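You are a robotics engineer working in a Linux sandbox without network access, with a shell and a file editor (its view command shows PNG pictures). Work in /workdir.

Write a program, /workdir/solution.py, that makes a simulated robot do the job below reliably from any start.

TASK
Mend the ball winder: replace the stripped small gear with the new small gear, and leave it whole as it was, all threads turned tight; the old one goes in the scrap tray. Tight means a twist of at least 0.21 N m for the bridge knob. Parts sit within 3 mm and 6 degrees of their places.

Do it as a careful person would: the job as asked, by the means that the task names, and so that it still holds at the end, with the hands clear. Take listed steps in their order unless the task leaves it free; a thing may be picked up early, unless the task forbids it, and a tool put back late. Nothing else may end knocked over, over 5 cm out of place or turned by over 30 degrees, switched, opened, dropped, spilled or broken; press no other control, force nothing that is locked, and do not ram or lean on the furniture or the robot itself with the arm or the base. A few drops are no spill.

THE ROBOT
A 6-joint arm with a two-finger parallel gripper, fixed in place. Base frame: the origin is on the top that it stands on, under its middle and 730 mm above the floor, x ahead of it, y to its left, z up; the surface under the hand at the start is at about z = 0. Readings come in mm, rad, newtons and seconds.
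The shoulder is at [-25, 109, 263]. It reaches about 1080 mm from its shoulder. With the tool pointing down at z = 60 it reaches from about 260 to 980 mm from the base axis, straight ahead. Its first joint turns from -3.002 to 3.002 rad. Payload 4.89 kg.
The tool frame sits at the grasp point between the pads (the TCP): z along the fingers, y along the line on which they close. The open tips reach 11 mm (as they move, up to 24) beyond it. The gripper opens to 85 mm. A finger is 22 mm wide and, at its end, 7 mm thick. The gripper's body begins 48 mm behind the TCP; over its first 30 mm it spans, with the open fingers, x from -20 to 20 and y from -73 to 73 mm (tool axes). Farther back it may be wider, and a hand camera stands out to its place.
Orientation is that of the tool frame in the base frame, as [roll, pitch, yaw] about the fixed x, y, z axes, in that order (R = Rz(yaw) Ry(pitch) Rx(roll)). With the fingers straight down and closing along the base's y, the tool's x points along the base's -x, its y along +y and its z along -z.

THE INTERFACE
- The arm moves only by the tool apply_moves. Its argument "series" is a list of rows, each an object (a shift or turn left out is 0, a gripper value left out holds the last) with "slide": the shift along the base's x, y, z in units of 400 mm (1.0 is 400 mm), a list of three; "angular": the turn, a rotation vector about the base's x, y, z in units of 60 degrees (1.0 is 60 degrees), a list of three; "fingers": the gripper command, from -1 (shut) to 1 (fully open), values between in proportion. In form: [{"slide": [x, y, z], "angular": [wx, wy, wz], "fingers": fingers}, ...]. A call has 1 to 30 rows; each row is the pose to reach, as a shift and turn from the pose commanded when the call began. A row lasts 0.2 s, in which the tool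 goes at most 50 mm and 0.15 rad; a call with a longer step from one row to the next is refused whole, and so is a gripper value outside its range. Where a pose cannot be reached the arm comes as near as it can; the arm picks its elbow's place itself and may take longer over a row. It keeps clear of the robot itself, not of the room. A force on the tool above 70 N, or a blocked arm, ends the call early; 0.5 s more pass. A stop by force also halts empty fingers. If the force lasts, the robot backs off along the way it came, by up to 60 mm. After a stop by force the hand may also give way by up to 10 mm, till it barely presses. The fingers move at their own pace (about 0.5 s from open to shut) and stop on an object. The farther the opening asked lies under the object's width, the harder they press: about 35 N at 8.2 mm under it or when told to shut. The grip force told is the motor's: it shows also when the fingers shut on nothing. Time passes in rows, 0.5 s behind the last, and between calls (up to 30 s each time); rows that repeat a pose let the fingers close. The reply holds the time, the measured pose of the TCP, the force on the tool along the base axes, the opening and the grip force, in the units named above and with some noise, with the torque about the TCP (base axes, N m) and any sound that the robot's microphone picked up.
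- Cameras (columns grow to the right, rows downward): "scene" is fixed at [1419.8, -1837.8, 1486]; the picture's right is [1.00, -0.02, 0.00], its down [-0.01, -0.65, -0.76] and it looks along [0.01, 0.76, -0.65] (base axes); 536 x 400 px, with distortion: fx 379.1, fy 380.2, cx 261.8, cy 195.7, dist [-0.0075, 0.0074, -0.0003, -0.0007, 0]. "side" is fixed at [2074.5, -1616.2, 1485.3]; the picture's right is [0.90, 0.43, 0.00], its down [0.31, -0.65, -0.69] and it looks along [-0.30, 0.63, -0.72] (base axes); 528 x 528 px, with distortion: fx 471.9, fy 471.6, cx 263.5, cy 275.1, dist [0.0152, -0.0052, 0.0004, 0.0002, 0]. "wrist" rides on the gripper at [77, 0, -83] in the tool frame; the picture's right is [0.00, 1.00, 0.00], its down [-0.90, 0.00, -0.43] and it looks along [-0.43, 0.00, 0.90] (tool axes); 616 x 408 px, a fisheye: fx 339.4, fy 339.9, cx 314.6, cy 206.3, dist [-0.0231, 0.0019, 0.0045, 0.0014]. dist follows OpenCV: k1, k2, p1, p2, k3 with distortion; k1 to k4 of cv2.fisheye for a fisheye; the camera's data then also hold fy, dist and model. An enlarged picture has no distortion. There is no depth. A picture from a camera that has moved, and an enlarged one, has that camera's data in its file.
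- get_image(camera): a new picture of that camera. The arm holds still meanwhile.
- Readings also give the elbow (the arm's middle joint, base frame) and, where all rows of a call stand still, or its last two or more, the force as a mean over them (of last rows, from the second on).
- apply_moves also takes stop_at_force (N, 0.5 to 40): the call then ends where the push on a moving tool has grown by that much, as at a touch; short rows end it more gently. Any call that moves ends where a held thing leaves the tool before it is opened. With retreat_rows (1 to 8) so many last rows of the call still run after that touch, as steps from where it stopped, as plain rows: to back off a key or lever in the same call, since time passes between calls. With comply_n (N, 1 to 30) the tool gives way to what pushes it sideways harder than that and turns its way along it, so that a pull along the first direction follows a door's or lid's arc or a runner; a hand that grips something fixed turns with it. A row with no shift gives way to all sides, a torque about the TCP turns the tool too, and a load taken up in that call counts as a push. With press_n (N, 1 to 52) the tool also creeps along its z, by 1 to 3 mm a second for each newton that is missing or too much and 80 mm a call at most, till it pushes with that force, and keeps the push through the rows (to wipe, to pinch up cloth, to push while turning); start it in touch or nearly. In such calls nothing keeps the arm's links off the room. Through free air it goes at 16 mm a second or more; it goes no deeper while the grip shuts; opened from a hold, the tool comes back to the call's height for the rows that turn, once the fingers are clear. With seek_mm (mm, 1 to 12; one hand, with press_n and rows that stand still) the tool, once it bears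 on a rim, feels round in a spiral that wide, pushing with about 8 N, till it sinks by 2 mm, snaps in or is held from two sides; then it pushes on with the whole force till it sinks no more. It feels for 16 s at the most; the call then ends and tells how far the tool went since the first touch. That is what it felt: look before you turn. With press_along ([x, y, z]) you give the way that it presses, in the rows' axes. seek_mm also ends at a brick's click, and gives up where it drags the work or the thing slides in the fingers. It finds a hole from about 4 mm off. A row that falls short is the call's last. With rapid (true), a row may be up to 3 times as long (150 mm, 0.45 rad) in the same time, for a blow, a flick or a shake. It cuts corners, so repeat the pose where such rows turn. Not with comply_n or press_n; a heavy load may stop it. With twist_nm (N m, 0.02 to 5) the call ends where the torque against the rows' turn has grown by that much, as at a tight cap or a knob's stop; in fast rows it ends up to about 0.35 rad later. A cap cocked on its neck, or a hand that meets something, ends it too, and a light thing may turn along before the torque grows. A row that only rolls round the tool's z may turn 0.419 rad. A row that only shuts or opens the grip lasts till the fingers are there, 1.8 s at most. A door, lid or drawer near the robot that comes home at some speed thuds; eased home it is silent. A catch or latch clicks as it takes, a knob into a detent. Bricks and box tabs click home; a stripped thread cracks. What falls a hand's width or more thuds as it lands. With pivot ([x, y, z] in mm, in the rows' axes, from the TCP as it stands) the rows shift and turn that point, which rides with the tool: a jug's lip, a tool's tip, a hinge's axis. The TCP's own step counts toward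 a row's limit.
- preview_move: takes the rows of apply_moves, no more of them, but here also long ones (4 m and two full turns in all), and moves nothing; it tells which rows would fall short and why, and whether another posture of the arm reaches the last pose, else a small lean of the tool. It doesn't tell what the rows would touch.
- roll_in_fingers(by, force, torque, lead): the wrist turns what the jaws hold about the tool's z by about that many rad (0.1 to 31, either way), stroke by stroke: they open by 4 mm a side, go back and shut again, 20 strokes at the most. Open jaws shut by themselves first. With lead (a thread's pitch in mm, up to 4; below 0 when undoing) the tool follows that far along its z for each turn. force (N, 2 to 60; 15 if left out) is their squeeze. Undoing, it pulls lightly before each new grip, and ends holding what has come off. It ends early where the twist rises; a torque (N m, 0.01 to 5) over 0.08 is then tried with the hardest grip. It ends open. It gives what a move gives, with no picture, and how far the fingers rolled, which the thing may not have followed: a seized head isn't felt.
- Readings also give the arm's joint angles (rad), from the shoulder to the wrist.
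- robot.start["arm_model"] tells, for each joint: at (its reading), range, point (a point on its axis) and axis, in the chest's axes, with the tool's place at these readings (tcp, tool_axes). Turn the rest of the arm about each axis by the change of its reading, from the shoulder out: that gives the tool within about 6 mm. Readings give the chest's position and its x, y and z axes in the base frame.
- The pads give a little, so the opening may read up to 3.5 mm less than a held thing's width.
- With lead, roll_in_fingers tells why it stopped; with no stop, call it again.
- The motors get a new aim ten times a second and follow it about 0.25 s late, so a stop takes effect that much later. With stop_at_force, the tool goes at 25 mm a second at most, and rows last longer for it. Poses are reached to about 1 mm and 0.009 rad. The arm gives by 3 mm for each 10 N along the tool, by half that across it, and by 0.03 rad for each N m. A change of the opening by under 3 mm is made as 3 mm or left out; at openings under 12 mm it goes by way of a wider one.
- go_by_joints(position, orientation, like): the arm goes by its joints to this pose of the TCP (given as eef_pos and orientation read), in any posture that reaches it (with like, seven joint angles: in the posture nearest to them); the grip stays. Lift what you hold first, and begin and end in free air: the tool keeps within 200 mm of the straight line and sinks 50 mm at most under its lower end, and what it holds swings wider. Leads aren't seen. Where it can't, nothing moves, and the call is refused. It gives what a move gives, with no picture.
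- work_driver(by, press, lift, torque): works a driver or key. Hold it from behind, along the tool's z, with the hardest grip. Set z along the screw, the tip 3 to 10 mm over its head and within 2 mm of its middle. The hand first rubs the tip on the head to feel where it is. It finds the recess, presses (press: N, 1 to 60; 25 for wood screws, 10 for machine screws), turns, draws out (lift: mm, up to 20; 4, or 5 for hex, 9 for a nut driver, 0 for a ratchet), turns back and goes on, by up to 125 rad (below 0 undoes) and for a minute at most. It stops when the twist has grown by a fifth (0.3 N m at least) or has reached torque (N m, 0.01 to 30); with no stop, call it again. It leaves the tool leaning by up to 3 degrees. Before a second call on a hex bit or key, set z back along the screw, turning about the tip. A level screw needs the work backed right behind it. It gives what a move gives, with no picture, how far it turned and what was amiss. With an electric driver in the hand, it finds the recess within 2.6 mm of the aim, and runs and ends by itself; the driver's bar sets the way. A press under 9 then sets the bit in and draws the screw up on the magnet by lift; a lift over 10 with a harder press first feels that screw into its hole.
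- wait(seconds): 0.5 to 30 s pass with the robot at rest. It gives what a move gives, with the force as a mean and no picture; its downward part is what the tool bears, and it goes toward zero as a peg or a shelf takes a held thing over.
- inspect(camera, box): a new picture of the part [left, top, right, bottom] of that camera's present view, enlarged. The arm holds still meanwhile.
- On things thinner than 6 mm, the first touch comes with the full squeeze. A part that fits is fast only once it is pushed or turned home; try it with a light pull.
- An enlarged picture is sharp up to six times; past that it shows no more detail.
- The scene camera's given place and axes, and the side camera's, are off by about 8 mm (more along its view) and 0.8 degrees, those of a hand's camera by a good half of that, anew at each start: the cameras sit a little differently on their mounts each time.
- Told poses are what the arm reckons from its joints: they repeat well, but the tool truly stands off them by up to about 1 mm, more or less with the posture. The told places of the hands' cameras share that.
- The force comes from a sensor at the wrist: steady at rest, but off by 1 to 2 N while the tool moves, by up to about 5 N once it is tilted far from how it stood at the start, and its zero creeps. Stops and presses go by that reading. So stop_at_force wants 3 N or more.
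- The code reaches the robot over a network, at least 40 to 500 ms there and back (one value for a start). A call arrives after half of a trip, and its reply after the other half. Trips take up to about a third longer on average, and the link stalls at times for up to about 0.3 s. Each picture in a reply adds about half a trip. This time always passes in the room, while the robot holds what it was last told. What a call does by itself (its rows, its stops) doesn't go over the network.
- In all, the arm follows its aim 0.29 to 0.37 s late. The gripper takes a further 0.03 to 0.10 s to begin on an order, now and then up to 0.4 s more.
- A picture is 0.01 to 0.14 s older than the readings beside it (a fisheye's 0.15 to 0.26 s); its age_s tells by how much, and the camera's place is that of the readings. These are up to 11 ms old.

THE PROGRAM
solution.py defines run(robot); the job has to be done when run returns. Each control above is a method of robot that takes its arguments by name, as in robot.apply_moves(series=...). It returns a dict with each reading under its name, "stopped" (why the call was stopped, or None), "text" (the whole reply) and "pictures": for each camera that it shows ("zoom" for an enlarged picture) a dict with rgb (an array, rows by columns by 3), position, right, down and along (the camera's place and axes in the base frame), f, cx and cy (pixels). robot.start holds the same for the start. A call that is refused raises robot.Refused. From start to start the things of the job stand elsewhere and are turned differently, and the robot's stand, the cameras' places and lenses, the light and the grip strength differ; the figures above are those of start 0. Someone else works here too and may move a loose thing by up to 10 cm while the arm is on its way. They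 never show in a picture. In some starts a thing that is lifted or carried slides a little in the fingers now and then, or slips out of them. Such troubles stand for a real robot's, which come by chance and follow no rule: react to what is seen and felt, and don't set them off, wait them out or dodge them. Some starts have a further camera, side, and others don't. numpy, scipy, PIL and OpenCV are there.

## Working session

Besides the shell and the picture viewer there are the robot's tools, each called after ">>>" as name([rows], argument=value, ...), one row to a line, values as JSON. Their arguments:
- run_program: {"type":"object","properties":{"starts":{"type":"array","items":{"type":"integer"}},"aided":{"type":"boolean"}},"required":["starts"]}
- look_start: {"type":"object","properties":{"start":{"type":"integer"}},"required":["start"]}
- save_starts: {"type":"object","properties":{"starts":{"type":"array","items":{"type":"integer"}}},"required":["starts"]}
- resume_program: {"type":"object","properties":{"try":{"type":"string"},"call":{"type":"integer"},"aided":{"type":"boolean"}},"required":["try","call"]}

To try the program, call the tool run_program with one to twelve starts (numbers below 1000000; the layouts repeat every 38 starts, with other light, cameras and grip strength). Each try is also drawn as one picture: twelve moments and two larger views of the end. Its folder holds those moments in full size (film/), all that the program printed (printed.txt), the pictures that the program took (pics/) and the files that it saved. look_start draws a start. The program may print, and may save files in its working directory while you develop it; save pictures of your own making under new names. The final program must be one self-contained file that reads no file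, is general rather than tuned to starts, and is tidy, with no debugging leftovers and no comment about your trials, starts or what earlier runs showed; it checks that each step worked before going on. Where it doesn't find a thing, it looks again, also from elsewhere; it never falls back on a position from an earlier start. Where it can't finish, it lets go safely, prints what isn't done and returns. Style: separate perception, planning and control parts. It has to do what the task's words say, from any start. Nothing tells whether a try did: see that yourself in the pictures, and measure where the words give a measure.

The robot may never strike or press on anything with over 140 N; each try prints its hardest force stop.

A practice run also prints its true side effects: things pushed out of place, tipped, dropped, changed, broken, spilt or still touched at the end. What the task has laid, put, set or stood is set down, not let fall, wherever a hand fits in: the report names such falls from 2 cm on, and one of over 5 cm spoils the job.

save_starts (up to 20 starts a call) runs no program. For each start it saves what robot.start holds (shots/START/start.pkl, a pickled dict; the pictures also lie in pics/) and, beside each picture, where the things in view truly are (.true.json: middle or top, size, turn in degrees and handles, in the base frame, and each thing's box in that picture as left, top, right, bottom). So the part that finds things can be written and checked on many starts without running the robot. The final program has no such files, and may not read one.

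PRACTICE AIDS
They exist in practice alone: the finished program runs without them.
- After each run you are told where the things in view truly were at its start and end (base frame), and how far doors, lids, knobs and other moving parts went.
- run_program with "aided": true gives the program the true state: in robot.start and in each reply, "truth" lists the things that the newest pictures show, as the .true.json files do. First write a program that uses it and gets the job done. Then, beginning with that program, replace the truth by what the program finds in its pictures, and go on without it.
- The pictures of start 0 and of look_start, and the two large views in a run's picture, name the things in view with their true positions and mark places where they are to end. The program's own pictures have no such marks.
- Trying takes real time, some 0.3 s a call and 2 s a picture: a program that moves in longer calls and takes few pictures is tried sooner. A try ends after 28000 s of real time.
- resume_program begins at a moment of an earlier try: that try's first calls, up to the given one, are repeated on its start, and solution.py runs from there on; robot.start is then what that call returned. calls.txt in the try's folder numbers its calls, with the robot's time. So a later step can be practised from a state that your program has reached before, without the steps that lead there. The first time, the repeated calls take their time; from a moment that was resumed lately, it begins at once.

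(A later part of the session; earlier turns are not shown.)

```bash
cd /workdir && sed -n 1,480p solution.py
```

```text
"""Mend the ball winder: swap its stripped small gear for the new one.

The file has five parts: geometry, the shapes of the things, perception, planning and control.
Lengths are in mm and forces in N. A pose is a 4 x 4 matrix in the robot's base frame.
"""
from contextlib import suppress
from dataclasses import dataclass, replace
from functools import cached_property, lru_cache, partial
from itertools import chain, compress, islice, product

import cv2
import numpy as np
from scipy.spatial import ConvexHull
from scipy.spatial.transform import Rotation

# ======================================================================================
# Geometry
# ======================================================================================

UP = np.array([0.0, 0.0, 1.0])
LEVEL = np.eye(4)
DOWN = np.diag([-1.0, 1.0, -1.0, 1.0])
EXACT, ROUGH = 0.15, 2.0   # how well a solid is known; the outline of a rough one is not fitted
UPRIGHT = 6.0   # a thing that leans by fewer degrees counts as upright
RANDOM = np.random.default_rng(0)


def unit(vectors):
    return vectors / (np.linalg.norm(vectors, axis=-1, keepdims=True) + 1e-12)


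def all_round(count):
    """Directions spread evenly over the sphere."""
    rise, around = np.linspace(-1, 1, 2 * count + 1)[1::2], np.pi * (3 - np.sqrt(5)) * np.arange(count)
    return np.c_[np.sqrt(1 - rise ** 2) * np.cos(around), np.sqrt(1 - rise ** 2) * np.sin(around), rise]


DIRECTIONS = all_round(200)


def nudge(steps):
    """The pose of a shift and a rotation vector, given as six numbers; or many such poses."""
    rows = np.array(steps, float).reshape(-1, 6)
    poses = np.tile(LEVEL, (len(rows), 1, 1))
    poses[:, :3, :3], poses[:, :3, 3] = Rotation.from_rotvec(rows[:, 3:]).as_matrix(), rows[:, :3]
    return poses.reshape(*np.shape(steps)[:-1], 4, 4)


def shift(x=0.0, y=0.0, z=0.0):
    return nudge([x, y, z, 0, 0, 0])


def twist(rotvec):
    return nudge([0, 0, 0, *rotvec])


def turn(axis, degrees):
    return twist(np.radians(degrees) * np.eye(3)["xyz".index(axis)])


def inverse(pose):
    return np.linalg.inv(pose)


def apply(pose, points):
    """Points placed by a pose, or by each of many poses."""
    placed = np.atleast_2d(points) @ np.swapaxes(pose[..., :3, :3], -1, -2) + pose[..., None, :3, 3]
    return placed if np.ndim(points) > 1 else placed[..., 0, :]


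def origin(pose):
    return pose[..., :3, 3].copy()


def raised(pose, height):
    return shift(z=height) @ pose


def facing(azimuth, tilt=0.0):
    """A turn of the tool: straight down, then tilted so that the wrist lies toward the azimuth."""
    return turn("z", azimuth) @ turn("y", tilt) @ DOWN


def heading(pose, axis="x"):
    """The direction of one of a pose's axes seen from above, in degrees."""
    x, y = pose[:2, "xyz".index(axis)]
    return np.degrees(np.arctan2(y, x))


def lean(pose):
    """The angle between a pose's z axis and the vertical, in degrees."""
    return np.degrees(np.arccos(np.clip(pose[..., 2, 2], -1, 1)))


def levelled(pose):
    return shift(*origin(pose)) @ turn("z", heading(pose))


def wrapped(degrees, period=360.0):
    return (degrees + period / 2) % period - period / 2


def between(start, end):
    """The shift and the rotation vector, in base axes, that lead from one pose to another."""
    return origin(end) - origin(start), Rotation.from_matrix(end[:3, :3] @ start[:3, :3].T).as_rotvec()


def moved(pose, slide, rotvec=(0, 0, 0)):
    """A pose shifted, and turned about its own origin, in base axes."""
    return shift(*(origin(pose) + slide)) @ twist(rotvec) @ shift(*-origin(pose)) @ pose


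def blend(start, end, share):
    slide, rotvec = between(start, end)
    return moved(start, share * slide, share * rotvec)


def distance(first, second):
    return np.linalg.norm(origin(first) - origin(second))


def angle(first, second):
    return np.degrees(np.linalg.norm(between(first, second)[1]))


def alike(first, second, mm, degrees):
    return distance(first, second) < mm and angle(first, second) < degrees


def circle(radius, z, at=(0, 0), count=48):
    around = np.linspace(0, 2 * np.pi, count, endpoint=False)
    return np.c_[at[0] + radius * np.cos(around), at[1] + radius * np.sin(around), np.full(count, float(z))]


class Piece:
    """A convex solid. The real surface lies within `slack` of it; a colour overrides that of the whole thing."""

    def __init__(self, points, slack=EXACT, colour=None):
        self.hull = ConvexHull(points)
        self.points = self.hull.points[self.hull.vertices]
        self.planes = np.unique(self.hull.equations.round(3), axis=0)
        self.slack, self.colour = slack, colour

    def depth(self, points):
        """How deep the points lie in the solid; below 0 outside."""
        return -(points @ self.planes[:, :3].T + self.planes[:, 3]).max(axis=-1)

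    def hides(self, points, eye, grown):
        """Which of the sight lines from the points to the eye pass through the solid."""
        start = points @ self.planes[:, :3].T + self.planes[:, 3] - grown
        slope = (eye - points) @ self.planes[:, :3].T + 1e-9
        crossing = -start / slope
        enters = np.where(slope < 0, crossing, 0).max(axis=1, initial=0)
        leaves = np.where(slope > 0, crossing, 1).min(axis=1, initial=1)
        return enters < leaves

    def outline(self, eye):
        """The segments that bound the solid as the eye sees it."""
        front = self.hull.equations @ np.r_[eye, 1] > 0
        face, corner = np.nonzero(front[:, None] & ~front[self.hull.neighbors])
        return self.hull.points[self.hull.simplices[face[:, None], (corner[:, None] + [1, 2]) % 3]]

    def patches(self, size):
        """The surface cut into patches: their middles, and their outward normals times their areas."""
        corners, count = self.hull.points[self.hull.simplices], 20000
        areas = np.linalg.norm(np.cross(corners[:, 1] - corners[:, 0], corners[:, 2] - corners[:, 0]), axis=1)
        faces = RANDOM.choice(len(areas), count, p=areas / areas.sum())
        points = (RANDOM.dirichlet([1, 1, 1], count)[..., None] * corners[faces]).sum(axis=1)
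        normals = self.hull.equations[faces, :3]
        kinds = (points + 0.6 * size * normals) // size
        _, patch, members = np.unique(kinds, axis=0, return_inverse=True, return_counts=True)
        sums = np.transpose([np.bincount(patch.ravel(), column) for column in np.c_[points, normals].T])
        return sums[:, :3] / members[:, None], sums[:, 3:] * self.hull.area / count

    @cached_property
    def skin(self):
        """Points all over the surface."""
        low, high = self.points.min(axis=0), self.points.max(axis=0)
        axes = [np.linspace(a, b, int((b - a) / 6) + 2) for a, b in zip(low, high)]
        grid = np.stack(np.meshgrid(*axes), axis=-1).reshape(-1, 3)
        depth = self.depth(grid)
        return np.vstack([self.points, grid[(depth > -0.5) & (depth < 6)]])


def lathe(profile, at=(0, 0), slack=EXACT, colour=None):
    """An upright solid of revolution from (radius, height) pairs."""
    count = 48 if slack < ROUGH else 16
    return Piece(np.vstack([circle(radius, z, at, count) for radius, z in profile]), slack, colour)


def block(xs, ys, zs, bevel=0.0, slack=EXACT):
    corners = np.array([(x, y, z) for x in xs for y in ys for z in zs], float)
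    inward = bevel * np.sign(corners.mean(axis=0) - corners)
    return Piece(np.vstack([corners + inward * (1 - axis) for axis in np.eye(3)]), slack)


@dataclass(frozen=True, eq=False)
class Shape:
    """Convex pieces, and marks: closed lines on their surface that show as edges."""
    pieces: tuple
    marks: tuple = ()

    @cached_property
    def skin(self):
        return np.vstack([piece.skin for piece in self.pieces])

    @cached_property
    def middle(self):
        return (self.skin.min(axis=0) + self.skin.max(axis=0)) / 2

    def reversed(self, axis):
        """Half a turn about an axis through its middle."""
        return shift(*self.middle) @ turn(axis, 180) @ shift(*-self.middle)

    @cached_property
    def size(self):
        """About how wide it looks."""
        return np.sqrt(sum(piece.hull.area for piece in self.pieces) / 4)

    @cached_property
    def hull(self):
        """Points that span it."""
        points = np.vstack([piece.points for piece in self.pieces])
        return points[ConvexHull(points).vertices]

    @cached_property
    def patches(self):
        """The outside in patches: their middles, their normals times their areas, and their pieces' numbers."""
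        patches = [piece.patches(min(self.size / 5.5, 14)) for piece in self.pieces]
        middles, normals = (np.vstack(column) for column in zip(*patches))
        numbers = np.repeat(range(len(patches)), [len(patch[0]) for patch in patches])
        bare = np.all([(piece.depth(middles + 0.3 * unit(normals)) < 0) | (numbers == number)
                       for number, piece in enumerate(self.pieces)], axis=0)
        return middles[bare], normals[bare], numbers[bare]

    @cached_property
    def halo(self):
        """A point a little outside each patch."""
        middles, normals, _ = self.patches
        return middles + min(0.15 * self.size, 10) * unit(normals)

    @cached_property
    def exposure(self):
        """From each of the DIRECTIONS: how large each patch looks, and which halo points lie round the silhouette."""
        middles, normals, _ = self.patches

        def hidden(points, eye):
            return np.any([piece.hides(points, eye, 0) for piece in self.pieces], axis=0)

        areas = [np.maximum(normals @ way, 0) * ~hidden(middles + unit(normals), 1e4 * way) for way in DIRECTIONS]
        round_it = [~hidden(self.halo - 1e3 * way, 1e4 * way) for way in DIRECTIONS]
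        return np.float32(areas), np.float32(round_it * np.linalg.norm(normals, axis=1))


# Maps of the bench are square arrays over this level grid.
CELL, GRID_REACH = 2.0, 1000.0
GRID = np.stack(np.meshgrid(*[np.arange(-GRID_REACH, GRID_REACH, CELL)] * 2), axis=-1)


def cells(points):
    """The column and row, not rounded, under each point."""
    return (points[..., :2] + GRID_REACH) / CELL


def under(chart, points):
    column, row = np.moveaxis(np.clip(np.rint(cells(points)), 0, len(chart) - 1).astype(int), -1, 0)
    return chart[row, column]


def paint(chart, places, value, margin=0.0):
    """Fill the convex hull of some (column, row) places, grown by a margin in mm."""
    hull = cv2.convexHull(np.int32(np.rint(places * 16)))
    cv2.fillConvexPoly(chart, hull, float(value), shift=4)
    if margin:
        cv2.polylines(chart, [hull], True, float(value), round(2 * margin / CELL), shift=4)


# ======================================================================================
# The things. Each stands on its own z = 0, round ones about their z axis.
# The winder's x runs from the tall shaft to the wooden gear, its y away from the front.
# ======================================================================================

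MAT_TOP = 9.0
TRAY_FLOOR = 4.0
TEETH = 22
THREAD_PITCH = 1.25
SPINDLE_X, LEFT_STUD_X, RIGHT_STUD_X = 95.0, -68.0, 180.0
SHAFT_TIP, SPINDLE_TIP, STUD_TIP = 167.0, 72.0, 69.0
FRONT = -90.0
SWEEP = (25.0, 155.0)   # the azimuths, from the front, between which a hand on a knob clears the tall shaft
LEAD = THREAD_PITCH * np.ptp(SWEEP) / 360   # a knob's travel in one such sweep


def fingertip(opening):
    """How far the fingertips stand beyond the TCP."""
    return np.sqrt(57.5 ** 2 - (opening / 2 - 5.7) ** 2) - 33


@lru_cache(maxsize=None)
def hand(opening):
    """The gripper, its camera and the wrist in the tool frame."""
    tip, gap = fingertip(opening), opening / 2
    knuckle = 62 + 0.13 * opening
    pieces = [
        block((-20, 20), (-38, 38), (-103, -48), slack=ROUGH),
        lathe([(38, -103), (38, -150), (48, -190), (48, -290)], slack=ROUGH),
        block((-53, -31), (-15, 15), (-121, -84), slack=ROUGH),
        Piece([(x, y, z) for x, z in ((75, -116), (97, -105), (86, -84), (65, -94), (35, -125), (35, -100))
               for y in (-14, 14)], slack=ROUGH),
    ]
    for side in (-1, 1):
        finger = [(gap, tip), (gap + 7, tip), (gap + 14, tip - 18), (gap + 16, tip - 45), (gap, tip - 45)]
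        links = [(gap + 2, tip - 42), (gap + 23, tip - 42), (knuckle, -66), (knuckle, -80), (10, -80), (10, -55)]
        pieces.append(Piece([(x, side * y, z) for y, z in finger for x in (-11.5, 11.5)], slack=ROUGH))
        pieces.append(Piece([(x, side * y, z) for y, z in links for x in (-18, 18)], slack=ROUGH))
    return Shape(tuple(pieces))


def cog(z):
    """The line round the small gear's teeth."""
    flanks = [(24.56, -5.56), (28.94, -2.22), (28.94, 2.22), (24.56, 5.56)]
    return np.array([apply(turn("z", offset + 360 * tooth / TEETH), (radius, 0, z))
                     for tooth in range(TEETH) for radius, offset in flanks])


def rounded_square(half, radius, z):
    corners = apply(turn("z", 7.5), circle(radius, z, count=24))
    return corners + (half - radius) * np.sign(corners) * [1, 1, 0]


def from_above(height, x=0.0, azimuth=FRONT):
    return shift(x, 0, height) @ facing(azimuth)


def from_the_front(height, width):
    """A slanting grasp that keeps the hand beside the tall shaft; the fingertips' lower edge is at the height."""
    return shift(0, 1, height) @ facing(FRONT, 55) @ shift(11, 0, -fingertip(width))


@dataclass(frozen=True, eq=False)
class Thing:
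    name: str
    shape: Shape
    colour: tuple   # bounds on warmth, pinkness and brightness; see View.colours
    period: float   # the turn in degrees after which it looks the same; 0 if it is round

    @property
    def colours(self):
        return [piece.colour or self.colour for piece in self.shape.pieces]

    def middle(self, pose):
        return apply(pose, self.shape.middle)


@dataclass(frozen=True, eq=False)
class Part(Thing):
    home: np.ndarray    # its pose in the winder
    tips: tuple         # the heights in the winder of the tips of the posts that it goes on
    grasp: np.ndarray   # the tool's usual pose in the part's frame
    width: float        # between the pads at that grasp
    handles: tuple      # the points at which it can be pinched when it lies otherwise
    joint: str = "slides"   # or "snaps", or "screws"
    lying: float = 90.0     # its lean when it lies on its side


GREEN = ((-0.15, 0.13), (-0.15, 0.08), (-1.2, 0.5))
BLACK = ((-0.1, 0.4), (0.14, 0.4), (-2.5, 0.15))
WHITE = ((-0.15, 0.3), (0.14, 0.32), (0.1, 1.5))
GREY = ((-0.15, 0.17), (0.14, 0.32), (-1.2, 1.5))
CREAM = ((0.14, 0.58), (0.04, 0.17), (-0.2, 1.5))
BEECH = ((0.22, 1.0), (-0.08, 0.15), (-0.7, 1.5))
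BRASS = ((0.6, 2.5), (-1.0, -0.05), (-1.4, 1.2))
BROWN = ((0.25, 1.0), (0.22, 0.42), (-1.0, 0.4))
RED = ((0.4, 2.0), (0.45, 1.5), (-1.2, 0.6))
WARM = ((0.2, 2.5), (-1.0, 1.5), (-2.5, 1.5))

WINDER = Thing("winder", Shape((
    block((-109.4, 199.5), (-71.7, 71.7), (8, 25)),
    *(lathe([(6, 0), (6, 8)], (x, y), ROUGH) for x in (-95, 185) for y in (-57, 57)),
    lathe([(5, 25), (5, 156)]),
    lathe([(3.5, 156), (3.5, SHAFT_TIP)], slack=ROUGH),
    lathe([(68, 25), (68, 37)], (SPINDLE_X, 0), slack=ROUGH),
    lathe([(11, 37), (11, 60)], (SPINDLE_X, 0), slack=ROUGH),
    lathe([(6.4, 61), (6.4, SPINDLE_TIP - 1)], (SPINDLE_X, 0)),
    lathe([(8, 25), (8, 47), (4, STUD_TIP)], (LEFT_STUD_X, 0), slack=ROUGH),
    lathe([(8, 25), (8, 47), (4, STUD_TIP)], (RIGHT_STUD_X, 0), slack=ROUGH),
    lathe([(3, 25), (3, 105)], (-97.5, 58), slack=ROUGH),
    lathe([(12, 105), (12, 128)], (-97.5, 58), slack=ROUGH),
)), WARM, 360)
TRAY_WALL = [(x, y, z) for half, z in ((50, 0), (54.5, 27.5)) for x in (half - 2, half) for y in (2 - half, half - 2)]
TRAY = Thing("scrap tray", Shape(
    (block((-49, 49), (-49, 49), (0, TRAY_FLOOR), slack=ROUGH),
     *(Piece(apply(turn("z", side), TRAY_WALL), ROUGH) for side in (0, 90, 180, 270))),
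    (rounded_square(54.3, 6.5, 28),)), GREY, 90)

CAP = Part(
    "end cap", Shape((lathe([(10.4, 0), (11, 0.7), (11, 12.6), (8.6, 14.6), (4.4, 16)]),)), BLACK, 0,
    shift(z=157), (SHAFT_TIP,), from_above(26), 22, ((0, 0, 8),), "snaps")
CONE = Part(
    "winding cone", Shape((lathe([(21, 0), (22, 1), (15, 83), (14, 84)]),), (circle(5.5, 82.5), circle(5.5, 1))),
    CREAM, 0, shift(z=71), (SHAFT_TIP,), from_above(75), 35, ((0, 0, 55), (0, 0, 30), (0, 0, 72)))
PLATTER = Part(
    "platter", Shape((lathe([(28, 0), (29, 1), (29, 9), (28, 10)]),), (circle(5.5, 9), circle(5.5, 1))), RED, 0,
    shift(z=61), (SHAFT_TIP,), from_the_front(1.5, 58), 58, ((0, 0, 7),))
CRANK_SHAPE = Shape((
    lathe([(10, 0), (11, 1), (11, 11.7), (10, 12.7)]),
    block((-6.6, 6.6), (-53.7, -8), (3, 11.5)),
    lathe([(6.5, 12), (8.5, 35), (8, 45), (4.7, 49.5)], (0, -47.7), colour=BEECH),
), (circle(6.9, 11.3),))
CRANK = Part(
    "crank", CRANK_SHAPE, BLACK, 360,
    shift(SPINDLE_X, 0, 61), (SPINDLE_TIP,), from_above(26), 22, ((0, 0, 8), (0, -47.7, 34), (0, -25, 7)), "snaps")
KNOB_SHAPE = Shape((
    lathe([(13, 5), (14.1, 7), (14.1, 16.6), (13, 18)], slack=0.4),
    lathe([(7.5, 0), (7.5, 5), (6.6, 18.05)], colour=BRASS),
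), (circle(13, 18), circle(6.67, 18)))
LEFT_KNOB, RIGHT_KNOB = (
    Part(name, KNOB_SHAPE, BLACK, 0,
         shift(x, 0, 57), (STUD_TIP,), from_above(30, 0, FRONT + SWEEP[0]), 26.5, ((0, 0, 12),), "screws")
    for name, x in (("left bridge knob", LEFT_STUD_X), ("right bridge knob", RIGHT_STUD_X)))
BRIDGE_SHAPE = Shape((block((-84.3, 196.3), (-22, 22), (0, 10), bevel=0.7),), (
    *(circle(11.6, 10, (x, 0)) for x in (0, SPINDLE_X)),
    *(circle(4.3, 10, (x, 0)) for x in (LEFT_STUD_X, RIGHT_STUD_X))))
BRIDGE = Part(
    "gear bridge", BRIDGE_SHAPE, BROWN, 360, shift(z=47), (SHAFT_TIP, SPINDLE_TIP),
    from_above(23, 75, FRONT - 90), 44, tuple((x, 0, 7) for x in (56, 20, 92, -16, 128)))
GEAR_SHAPE = Shape((
    lathe([(27.5, 0.5), (27.5, 11.5)], slack=ROUGH),
    lathe([(11, 11.5), (11, 35), (10, 36)]),
), (cog(12), cog(0), circle(5.17, 35), circle(5.17, 0)))
OLD_GEAR, NEW_GEAR = (
    Part(name, GEAR_SHAPE, colour, 360 / TEETH,
         shift(z=25), (SHAFT_TIP,), from_the_front(14.5, 22), 22, ((0, 0, 27), (0, 0, 8)), lying=127)
    for name, colour in (("stripped gear", BRASS), ("new gear", WHITE)))

COVERING = (CAP, CONE, PLATTER, CRANK, RIGHT_KNOB, LEFT_KNOB, BRIDGE)
# The leaflet's stand behind the mat, as steps in the winder's frame.
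BACKDROP = Shape(tuple(block((-190, 290), (near, 380), (0, top), slack=ROUGH)
                       for near, top in ((140, 110), (180, 170), (220, 225), (260, 280), (300, 340))))


# ======================================================================================
# Perception
# ======================================================================================

def tool_pose(reading):
    return shift(*reading["eef_pos"]) @ twist(Rotation.from_euler("xyz", reading["orientation"]).as_rotvec())


def camera_pose(picture):
    axes = np.c_[picture["right"], picture["down"], picture["along"]]
    return shift(*picture["position"]) @ twist(Rotation.from_matrix(axes).as_rotvec())


class View:
    """A picture of the wrist camera. `mount` corrects the camera's told pose."""

    def __init__(self, picture, tool, opening, mount):
        self.rgb = np.asarray(picture["rgb"], np.uint8)
        self.told = camera_pose(picture)
        self.focal = np.array([picture["f"], picture.get("fy", picture["f"])])
        self.centre = np.array([picture["cx"], picture["cy"]])
        self.fisheye = list(picture["dist"]) if picture.get("model") == "fisheye" else None
        self.tool, self.opening, self.mount = tool, opening, mount
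        self.load = []   # the shape and pose of what the hand holds, once that is known
        smooth = cv2.GaussianBlur(self.rgb.astype(np.float32), (0, 0), 0.9 if self.fisheye else 1.5)
        self.lab = cv2.cvtColor(smooth / 255, cv2.COLOR_RGB2Lab) * np.float32([1, 1.3, 1])

    @cached_property
    def colours(self):
        """Each pixel's warmth, pinkness and brightness, as logarithms and measured against the mat."""
        red, green, blue = cv2.split(np.log(cv2.GaussianBlur(np.float32(self.rgb), (0, 0), 1.3) + 4))
        colours = np.dstack([red - blue, red + blue - 2 * green, green])
        greenest = red - green < np.percentile(red - green, 4) + 0.04
        return colours - np.median(colours[greenest], axis=0)

    @lru_cache(maxsize=12)
    def shows(self, colour):
        """Which pixels have a colour. Those that are overexposed may have any light one."""
        light = colour[2][1] >= 1.5
```

```bash
cd /workdir && sed -n 481,960p solution.py
```

```text
        return within(self.colours, colour) | (light & (cv2.blur(self.rgb.max(axis=2), (3, 3)) > 246))

    @property
    def camera(self):
        return self.told @ self.mount

    def project(self, points, camera=None):
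        local = apply(inverse(self.camera if camera is None else camera), points)
        across, depth = local[..., :2], local[..., 2:]
        if not self.fisheye:
            return self.centre + self.focal * across / np.maximum(depth, 1e-3)
        radius = np.hypot(across[..., :1], across[..., 1:]) + 1e-9
        off_axis = np.arctan2(radius, depth)
        bent = off_axis * np.polyval([*self.fisheye[::-1], 1], off_axis ** 2)
        return self.centre + self.focal * across * (bent / radius)

    def contains(self, pixels, border=3):
        return ((pixels > border) & (pixels < np.array(self.rgb.shape[1::-1]) - 1 - border)).all(axis=1)

    def visible(self, points, others=()):
        """Which points are hidden neither by the hand nor by the other (shape, pose) pairs."""
        shown = self.contains(self.project(points))
        blockers = [(hand(round(self.opening)), self.tool, 1.0)] + [(*other, -0.4) for other in (*others, *self.load)]
        for shape, pose, grown in blockers:
            local, eye = apply(inverse(pose), points), apply(inverse(pose), origin(self.camera))
            for piece in shape.pieces:
                if piece.depth(eye) < -15:
                    shown[shown] = ~piece.hides(local[shown], eye, grown)
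        return shown

    def owners(self, solids):
        """For each pixel, a number for the piece of a (shape, pose) pair that it shows; 1 for the hand, else 0."""
        chart = np.zeros(self.rgb.shape[:2], np.uint8)
        skins = [apply(pose, piece.skin) for shape, pose in solids for piece in shape.pieces]
        numbered = list(enumerate(sorted(skins, key=lambda skin: skin[:, 2].max()), start=2))
        numbered += [(1, apply(self.tool, piece.skin)) for piece in hand(round(self.opening)).pieces[-4:]]
        numbered += [(1, apply(pose, piece.skin)) for shape, pose in self.load for piece in shape.pieces]
        for number, skin in numbered:
            ahead = skin[apply(inverse(self.camera), skin)[:, 2] > 5]
            if len(ahead):
                paint(chart, self.project(ahead), number, 3)
        return chart


def sample(image, pixels):
    pixels = np.float32(pixels)
    return cv2.remap(image, pixels[..., 0], pixels[..., 1], cv2.INTER_LINEAR, borderMode=cv2.BORDER_REPLICATE)


def pick(image, pixels, *channels):
    """An image's values at the nearest pixels."""
    column, row = np.moveaxis(np.clip(pixels + 0.5, 0, np.array(image.shape[1::-1]) - 1).astype(int), -1, 0)
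    return image[(row, column, *channels)]


def within(colours, bounds):
    low, high = np.moveaxis(np.float32(bounds), -1, 0)
    return ((colours > low) & (colours < high)).all(axis=-1)


def edge_points(view, shape, pose, others):
    """Visible points, evenly spaced in the picture, on a shape's edges; and the edges' directions and slack."""
    eye = apply(inverse(pose), origin(view.camera))
    lines = [(piece.outline(eye), piece.slack) for piece in shape.pieces if piece.slack < ROUGH]
    lines += [(np.stack([mark, np.roll(mark, -1, axis=0)], axis=1), EXACT) for mark in shape.marks]
    starts, ends = np.vstack([segments for segments, _ in lines]).transpose(1, 0, 2)
    slack = np.concatenate([np.full(len(segments), slack) for segments, slack in lines])
    lengths = view.focal[0] * np.linalg.norm(unit(ends - eye) - unit(starts - eye), axis=1)
    stations = np.arange(1.0, lengths.sum(), 3.0 if view.fisheye else 6.0)
    leg = np.searchsorted(np.cumsum(lengths), stations)
    points = ends[leg] + (starts - ends)[leg] * ((np.cumsum(lengths)[leg] - stations) / lengths[leg])[:, None]
    shown = view.visible(apply(pose, points + 2.0 * unit(eye - points)), [(shape, pose), *others])
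    return points[shown], unit(ends - starts)[leg][shown], slack[leg][shown]


@dataclass
class Edges:
    """Points of a shape, each with the nearby edge of a picture that it should lie on."""
    view: View
    points: np.ndarray
    normals: np.ndarray
    targets: np.ndarray
    noise: np.ndarray
    strength: np.ndarray

    def misses(self, pose, camera):
        """The distances to the edges, in units of the noise to be expected."""
        pixels = self.view.project(apply(pose, self.points), camera)
        return ((pixels - self.targets) * self.normals).sum(axis=1) / self.noise


def match_edges(view, shape, pose, others, reach):
    """Search across a shape's projected edges, `reach` mm to either side, for the picture's edges."""
    points, directions, slack = edge_points(view, shape, pose, others)
    if len(points) < 8:
        return None
    pixels = view.project(apply(pose, points))
    along = unit(view.project(apply(pose, points + 0.1 * directions)) - pixels)
    normals = np.c_[along[:, 1], -along[:, 0]]
    scale = view.focal[0] / np.linalg.norm(apply(pose, points) - origin(view.camera), axis=1)
    span = np.maximum(reach * scale, 2.5)
    offsets = np.arange(-np.ceil(span.max()) - 2, np.ceil(span.max()) + 2.1, 0.5)
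    across = pixels[:, None] + offsets[:, None] * normals[:, None]
    profile = sum(sample(view.lab, across + side * along[:, None]) for side in (-1.5, 0, 1.5)) / 3
    steep = np.linalg.norm(profile[:, 4:] - profile[:, :-4], axis=2) / 2
    offsets, rows = offsets[2:-2], np.arange(len(points))
    crest = (steep > np.roll(steep, 1, axis=1)) & (steep >= np.roll(steep, -1, axis=1))
    crest[:, [0, -1]] = False
    merit = crest * np.sqrt(steep) * np.exp(-(offsets / span[:, None]) ** 2)
    best = np.clip(merit.argmax(axis=1), 1, len(offsets) - 2)
    before, peak, after = (steep[rows, best + k] for k in (-1, 0, 1))
    found = offsets[best] + np.clip(0.25 * (after - before) / np.maximum(2 * peak - before - after, 1e-6), -0.5, 0.5)
    strength = np.clip((peak - 0.6) / 1.5, 0, 1) * crest[rows, best]
    return Edges(view, points, normals, pixels + found[:, None] * normals, np.hypot(0.35, slack * scale), strength)


@dataclass
class Fit:
    pose: np.ndarray
    support: float
    mount: np.ndarray


POSSIBLE, SURE, LIKELY, CERTAIN = 0.3, 0.5, 0.7, 0.85   # grades of support
NO_FIT = Fit(LEVEL, 0.0, LEVEL)


def best_of(fits):
    return max(fits, key=lambda fit: fit.support, default=NO_FIT)


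def fit_edges(views, shapes, pose, freedom, reaches, others=(), pivot=None, mount_freedom=(0,) * 6):
    """Move a group of shapes until its edges lie on those of the pictures.

    `shapes` holds (shape, pose in the group) pairs. `freedom` tells how far the group may be off,
    in mm and degrees along and about the axes of `pivot`; `mount_freedom` the same for the camera.
    `support` in the result is the share of visible edge points that the pictures confirm.
    """
    spread = np.r_[freedom, mount_freedom] * np.tile(np.repeat([1, np.pi / 180], 3), 2)
    free = np.flatnonzero(spread)
    pivot = pose if pivot is None else pivot
    relative, first_mount = inverse(pivot) @ pose, views[0].mount

    def unpack(values):
        step = np.zeros(12)
        step[free] = values * spread[free]
        return pivot @ nudge(step[:6]) @ relative, first_mount @ nudge(step[6:])

    def misses(values):
        group, mount = unpack(values)
        return np.concatenate([edges.misses(group @ place, edges.view.told @ mount) for edges, place in matches])

    values, support = np.zeros(len(free)), 0.0
    for reach in reaches:
        group, mount = unpack(values)
        placed = [(shape, group @ place) for shape, place in shapes]
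        matches = []
        for view in views:
            view.mount = mount
            for index, (shape, place) in enumerate(shapes):
                edges = match_edges(view, shape, group @ place, [*others, *placed[:index], *placed[index + 1:]], reach)
                matches += [(edges, place)] if edges else []
        if not matches:
            return Fit(pose, 0.0, first_mount)
        strength = np.concatenate([edges.strength for edges, _ in matches])
        slopes = np.stack([misses(values + step) - misses(values) for step in 1e-3 * np.eye(len(free))], axis=1) / 1e-3
        for width in np.geomspace(max(3 * reach, 1.5), max(0.6 * reach, 1.0), 6):
            errors = misses(values)
            weighted = slopes.T * (0.1 * strength / (1 + (errors / width) ** 2) ** 2)
            values = values - np.linalg.solve(weighted @ slopes + np.eye(len(free)), weighted @ errors + values)
        support = np.mean((np.abs(misses(values)) < 2.5) * strength)
    return Fit(unpack(values)[0], support, unpack(values)[1])


class Scene:
    """What is known of the bench: where the things and the mat are."""

    def __init__(self):
        self.poses = {}
        self.missed = set()   # the things that are not where they were seen last
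        self.fixtures = []
        self.mat = np.zeros(GRID.shape[:2], np.uint8)

    def home(self, part):
        return self.poses[WINDER] @ part.home

    def height_on_post(self, part):
        """How far above its home a part is on its post; None if it is elsewhere."""
        if not isinstance(part, Part) or part not in self.poses:
            return None
        *aside, height = origin(inverse(self.home(part)) @ self.poses[part])
        threaded = np.hypot(*aside) < 4 and lean(self.poses[part]) < UPRIGHT
        return height if threaded and -4 < height < part.tips[0] - part.home[2, 3] + 2 else None

    def is_home(self, part):
        height = self.height_on_post(part)
        return height is not None and abs(height) < 2.0

    def put(self, thing, pose):
        """Note a thing's pose. The winder takes along what is on its posts."""
        if thing is WINDER and WINDER in self.poses:
            for part in [part for part in self.poses if self.height_on_post(part) is not None]:
                self.poses[part] = pose @ inverse(self.poses[WINDER]) @ self.poses[part]
        self.poses[thing] = pose
        self.missed.discard(thing)

    def loose(self):
        return [thing for thing in self.poses if thing is not WINDER and self.height_on_post(thing) is None]

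    def is_in_tray(self, part):
        *aside, height = part.middle(inverse(self.poses[TRAY]) @ self.poses[part])
        return np.abs(aside).max() < 30 and height < 35

    def members(self, thing):
        """The things that are seen as one with a thing, each with its pose in that thing's frame."""
        return {thing: LEVEL} | {part: part.home for part in self.poses if thing is WINDER and self.is_home(part)}

    def solids(self, without=()):
        return [(thing.shape, pose) for thing, pose in self.poses.items() if thing not in without] + self.fixtures

    def room(self, points):
        """How far, at least, some points are from the mat and from all things."""
        gaps = [-piece.depth(apply(inverse(pose), points)) for shape, pose in self.solids() for piece in shape.pieces]
        return np.min([points[..., 2] - MAT_TOP, *gaps], axis=0)

    def relief(self, margin=0.0, without=(), extra=()):
        """A map of the heights of the bench and all on it, each thing widened by the margin."""
        chart = np.float32(self.mat * MAT_TOP if self.mat.any() else self.mat + MAT_TOP)
        pieces = [apply(pose, piece.points) for shape, pose in [*self.solids(without), *extra]
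                  for piece in shape.pieces if shape not in without]
        for points in sorted(pieces, key=lambda points: points[:, 2].max()):
            paint(chart, cells(points), points[:, 2].max(), margin)
        return chart

    def map_mat(self, views):
        points = np.c_[GRID[2::4, 2::4].reshape(-1, 2), np.full(self.mat.size // 16, MAT_TOP)]
        green = np.zeros(len(points), bool)
        for view in views:
            eye = origin(view.camera)
            seen = np.linalg.norm(points - eye, axis=1) < 2 * eye[2]
            seen[seen] = view.visible(points[seen])
            green |= seen & pick(view.shows(GREEN), view.project(points))
        green = cv2.morphologyEx(np.uint8(green).reshape(len(GRID) // 4, -1), cv2.MORPH_OPEN, np.ones((3, 3)))
        _, labels, stats, _ = cv2.connectedComponentsWithStats(green)
        paint(self.mat, cells(points[labels.ravel() == 1 + stats[1:, cv2.CC_STAT_AREA].argmax()]), 1, 2)


class Clues:
    """What the colours in some pictures say for and against a thing being somewhere."""

    def __init__(self, views, thing, scene):
        self.views, self.thing, self.charts = views, thing, []
        lookalikes = [(other.shape, pose) for other, pose in scene.poses.items()
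                      if other is not thing and other.colour == thing.colour]
        for view in views:
            owners = view.owners(scene.solids([thing]))
            novelty = self.novelty(view, owners) * (view.owners(lookalikes) == 0)
            matching = np.dstack([view.shows(colour) for colour in thing.colours])
            chart = np.where(matching, 1.4 * novelty[..., None] - 0.4, -1)
            chart[owners == 1] = chart[[0, -1]] = chart[:, [0, -1]] = 0
            self.charts.append(cv2.GaussianBlur(np.float32(chart), (0, 0), 1.0).reshape(chart.shape))

    @staticmethod
    def novelty(view, owners):
        """Per pixel, from 0 to 1: how much it differs from the usual colour of the known piece that it should show."""
        usual = np.zeros((owners.max() + 1, 3))
        for number in np.unique(owners):
            usual[number] = np.median(view.colours[owners == number], axis=0)
        oddness = (((view.colours - usual[owners]) / (0.14, 0.1, 0.9)) ** 2).sum(axis=2)
        return np.where(owners > 0, 1 - np.exp(-oddness ** 2), 1)

    def hints(self, points):
        """How much each point looks like the middle of a patch of the thing's colour and size."""
        total = 0.0
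        for view, chart in zip(self.views, self.charts):
            width = self.thing.shape.size * view.focal[0] / view.camera[2, 3]
            core, round_it = (cv2.blur(np.maximum(chart[..., 0], 0), (int(k * width) + 1,) * 2) for k in (0.7, 2))
            pixels = view.project(points)
            total = total + pick(core - round_it, pixels) * view.contains(pixels)
        return total

    def rate(self, poses):
        """For many poses, the evidence within the thing's silhouettes less that just outside them."""
        shape, total = self.thing.shape, 0.0
        middles, _, pieces = shape.patches
        for view, chart in zip(self.views, self.charts):
            ways = unit(apply(inverse(poses), origin(view.camera)) - shape.middle)
            nearness = np.exp(80 * (np.float32(ways @ DIRECTIONS.T) - 1))
            areas, round_it = (nearness @ table / nearness.sum(axis=1, keepdims=True) for table in shape.exposure)
            inside = pick(chart, view.project(apply(poses, middles)), pieces)
            outside = pick(chart, view.project(apply(poses, shape.halo)), pieces)
            total += (areas * inside).sum(axis=1) / shape.size ** 2
            total -= 0.7 * np.average(np.maximum(outside, 0), axis=1, weights=round_it)
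        return total / len(self.views)


def distinct(features, count, spacing):
    """The indices of the first rows that lie so far apart."""
    chosen, free = [], np.ones(len(features), bool)
    while free.any() and len(chosen) < count:
        chosen.append(free.argmax())
        free &= np.linalg.norm(features - features[chosen[-1]], axis=1) > spacing
    return np.array(chosen, int)


def climb(rate, thing, poses, freedom, count, axes=LEVEL, settle=lambda poses: poses):
    """Improve many poses by random steps, dropping the worst on the way, till `count` differing ones are left."""
    middle, size = thing.shape.middle, thing.shape.size
    landmarks = middle + size * np.array([(0, 0, 0.5), (0, 0, -0.5), (0, 0.5 * (thing.period > 30), 0)])
    spread = np.array(freedom) * np.repeat([size, np.pi / 180], 3)
    for scale, room in zip(np.geomspace(1, 0.1, 18), np.geomspace(200, count, 18)):
        steps = RANDOM.normal(size=(len(poses), 2 + 300 // len(poses), 6)) * scale * spread
        steps[:, 0] = 0
        pivots = np.tile(axes, (len(poses), 1, 1, 1))
        pivots[:, 0, :3, 3] = apply(poses, middle)
        trials = settle((pivots @ nudge(steps) @ inverse(pivots) @ poses[:, None]).reshape(-1, 4, 4))
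        rates = rate(trials).reshape(len(poses), -1)
        ranked = (np.arange(len(poses)) * rates.shape[1] + rates.argmax(axis=1))[np.argsort(-rates.max(axis=1))]
        features = apply(trials[ranked], landmarks).reshape(len(ranked), -1)
        poses = trials[ranked[distinct(features, round(room), 0.3 * size)]]
    return poses


def candidates(clues, scene, ruled_out=()):
    """Poses on or beside the mat, upright and toppled, at which a thing would best explain its colour."""
    thing, shape = clues.thing, clues.thing.shape
    ground = scene.relief(without=list(scene.poses))
    relief = scene.relief(without=[thing, BACKDROP]) if isinstance(thing, Part) else ground
    area = cv2.dilate(scene.mat, np.ones((31, 31))) >= scene.mat.max()
    for point in ruled_out:
        area &= np.linalg.norm(GRID - point[:2], axis=2) > shape.size + 10
    places = GRID[::2, ::2][area[::2, ::2]]
    centre = shape.patches[0].mean(axis=0)
    places = np.vstack([np.c_[places, under(chart, places) + centre[2]] for chart in (ground, relief)])
    hints = clues.hints(places)
    places = places[np.argsort(-hints)[:np.sum(hints > max(0.4 * hints.max(), 0.05))]]
    places = places[distinct(places, 8, shape.size)]

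    def settle(poses):
        points = apply(poses, shape.hull)
        sunk = (under(ground, points) - points[..., 2]).max(axis=1)
        afloat = (points[..., 2] - under(relief, points)).min(axis=1)
        poses[:, 2, 3] += np.maximum(sunk, 0) - np.maximum(afloat, 0)
        return poses

    def rate(poses):
        return clues.rate(poses) - ~under(area, apply(poses, centre))

    def best(turns, freedom, count):
        poses = np.array([shift(*place) @ spin @ shift(*-centre) for place in places for spin in turns])
        return list(climb(rate, thing, poses, freedom, count, settle=settle)) if len(places) else []

    upright = best([turn("z", yaw) for yaw in range(0, int(thing.period) + 1, 15)], (0.15, 0.15, 0.05, 0, 0, 8), 3)
    tumbles = [twist(rotvec) for rotvec in Rotation.random(40 + int(thing.period / 3), RANDOM).as_rotvec()]
    return upright + (best(tumbles, (0.15, 0.15, 0.1, 20, 20, 20), 6) if isinstance(thing, Part) else [])


def likeness(views, thing, pose, others):
    """Up to 1 if enough of a thing's surface is in view, and most of that has the right colour."""
    middles, normals, pieces = thing.shape.patches
    sums = []
    for view in filter(lambda view: view.fisheye, views):
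        areas = np.maximum((unit(apply(inverse(pose), origin(view.camera)) - middles) * normals).sum(axis=1), 0)
        shown = areas * view.visible(apply(pose, middles + unit(normals)), [(thing.shape, pose), *others])
        matching = np.dstack([view.shows(colour) for colour in thing.colours])
        sums.append((shown @ pick(matching, view.project(apply(pose, middles)), pieces), shown.sum(), areas.sum()))
    right, shown, whole = np.transpose(sums)
    return min(right.sum() / max(shown.sum(), 1) / 0.6, 1) * min((shown / np.maximum(whole, 1)).max() / 0.2, 1)


def refit(views, solids, guess, freedom, others, pivot=None, starts=(LEVEL,)):
    """Fit near a guess, and also farther afield in case the thing has moved."""
    near = fit_edges(views, solids, guess, np.minimum(freedom, 1.0), (1.5, 1.0), others, pivot)
    if near.support > CERTAIN:
        return near
    far = best_of(fit_edges(views, solids, guess @ start, freedom, (7, 3.5, 1.5, 1.0), others, pivot)
                  for start in starts)
    return far if far.support > near.support + 0.04 else near


def judged(fit, views, thing, others):
    """A fit whose support also counts the colours."""
    return replace(fit, support=fit.support * likeness(views, thing, fit.pose, others))


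def sight(views, scene, thing, guess):
    """Fit a thing that stands or lies about where it is guessed to."""
    members = scene.members(thing)
    solids, others = [(member.shape, place) for member, place in members.items()], scene.solids(without=members)
    starts = [turn("z", third * thing.period / 3) for third in (0, 1, -1)] if 0 < thing.period < 30 else [LEVEL]
    if lean(guess) < UPRIGHT:
        freedom = (8, 8, 0.5, 3 * (thing is CRANK), 0, min(thing.period, 6))
        fit = refit(views, solids, levelled(guess), freedom, others, starts=starts)
    else:
        fit = refit(views, solids, guess, (8, 8, 2, 10, 10, 10), others, shift(*thing.middle(guess)), starts)
    return fit if thing is WINDER else judged(fit, views, thing, others)


def sight_on_post(views, scene, part, height=0.0):
    """Fit a part that is taken to be on its post, at about that height above its home."""
    freedom, others = (0.7, 0.7, 5, 0, 0, min(part.period, 6)), scene.solids([part])
    fit = refit(views, [(part.shape, LEVEL)], raised(scene.home(part), height), freedom, others)
    return judged(fit, views, part, others)


def sight_in_hand(views, scene, part, held):
    """Fit a part between the fingers, where it may have slid and turned; poses are in the tool frame."""
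    tool = views[0].tool

    def fit_from(guess):
        freedom = (5, 0.7, 5, 0.5, 8, min(part.period, 4))
        return judged(refit(views, [(part.shape, LEVEL)], guess, freedom, (), tool @ shift(z=15)), views, part, ())

    fit = fit_from(tool @ held)
    if fit.support < LIKELY:
        swings = [tool @ shift(z=15 + slide) @ turn("y", swing) @ shift(z=-15) @ held
                  for slide in (-10, 0, 10, 20) for swing in range(-75, 76, 15)]
        clues = Clues(views[-1:], part, scene)
        rival = best_of(map(fit_from, climb(clues.rate, part, np.array(swings), (0.15, 0, 0.15, 1, 12, 4), 6, tool)))
        fit = rival if rival.support > fit.support + 0.08 else fit
    return replace(fit, pose=inverse(tool) @ fit.pose)


def sight_closely(fit, views, thing, others):
    """A fit with the support that it has in the enlarged pictures, each of which may be a little off by itself."""
    supports = [fit_edges([view], [(thing.shape, LEVEL)], fit.pose, (1, 1, 1, 0, 0, 0), (1.5, 1.0), others).support
                for view in views if not view.fisheye]
    return judged(replace(fit, support=np.mean(supports)), views, thing, others) if supports else fit


def search(views, scene, thing, ruled_out=(), hunches=()):
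    """The best fit of a thing anywhere in some pictures, but for the surroundings of some points."""
    if not views:
        return NO_FIT
    clues = Clues([view for view in views if view.fisheye], thing, scene)
    reverse = thing.shape.reversed("z" if thing.period == 360 else "x")
    guesses = [pose @ twin for pose in (*hunches, *candidates(clues, scene, ruled_out)) for twin in (LEVEL, reverse)]
    if thing in (PLATTER, BRIDGE):   # alike on both faces
        guesses = [pose @ thing.shape.reversed("x") if lean(pose) > 90 else pose for pose in guesses]
    fits = [sight(views, scene, thing, pose) for pose in guesses if isinstance(thing, Part) or lean(pose) < UPRIGHT]
    if isinstance(thing, Part):
        fits += [sight_on_post(views, scene, thing, height) for height in (0, 5, 10)]
        taken = [*ruled_out, *(each.middle(pose) for each, pose in scene.poses.items()
                               if isinstance(each, Part) and each is not thing)]
        fits = [fit for fit in fits if np.linalg.norm(taken - thing.middle(fit.pose), axis=1).min() > 12]

    def merit(fit):
        return fit.support + 0.3 * clues.rate(fit.pose[None])[0] + 0.05 * (lean(fit.pose) < UPRIGHT)

    return max((sight_closely(fit, views, thing, scene.solids([thing])) for fit in fits), key=merit, default=NO_FIT)


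def stands(fit, views, scene, thing):
    """Whether a fit is good, with no clearly better one elsewhere in the pictures."""
    if not SURE < fit.support < CERTAIN or thing is WINDER:
        return fit.support > SURE
    rival = search(views, scene, thing)
    return rival.support < fit.support + 0.15 or alike(rival.pose, fit.pose, 5, 360)


def is_hidden(view, scene, thing):
    """Whether other things cover most of the place where a thing is taken to be."""
    points = apply(scene.poses[thing], thing.shape.skin)
    return view.visible(points, scene.solids([thing])).sum() < 0.4 * view.visible(points).sum()


def is_gone(view, scene, thing):
    """Whether the bare mat shows where a thing is taken to be."""
    (middles, normals, _), pose = thing.shape.patches, scene.poses[thing]
    areas = np.maximum(normals @ pose[2, :3], 0)
    points = apply(pose, middles - 2 * unit(normals))
    near = np.linalg.norm(points - origin(view.camera), axis=1) < 600
    shown = near & view.visible(points, scene.solids([thing]))
    return np.average(shown & pick(view.shows(GREEN), view.project(points)), weights=areas) > 0.25


def calibrate(views, guess):
    """Fit the whole winder and the camera's mount together, best to pictures from several sides."""
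    for view in views:
        view.mount = LEVEL
```

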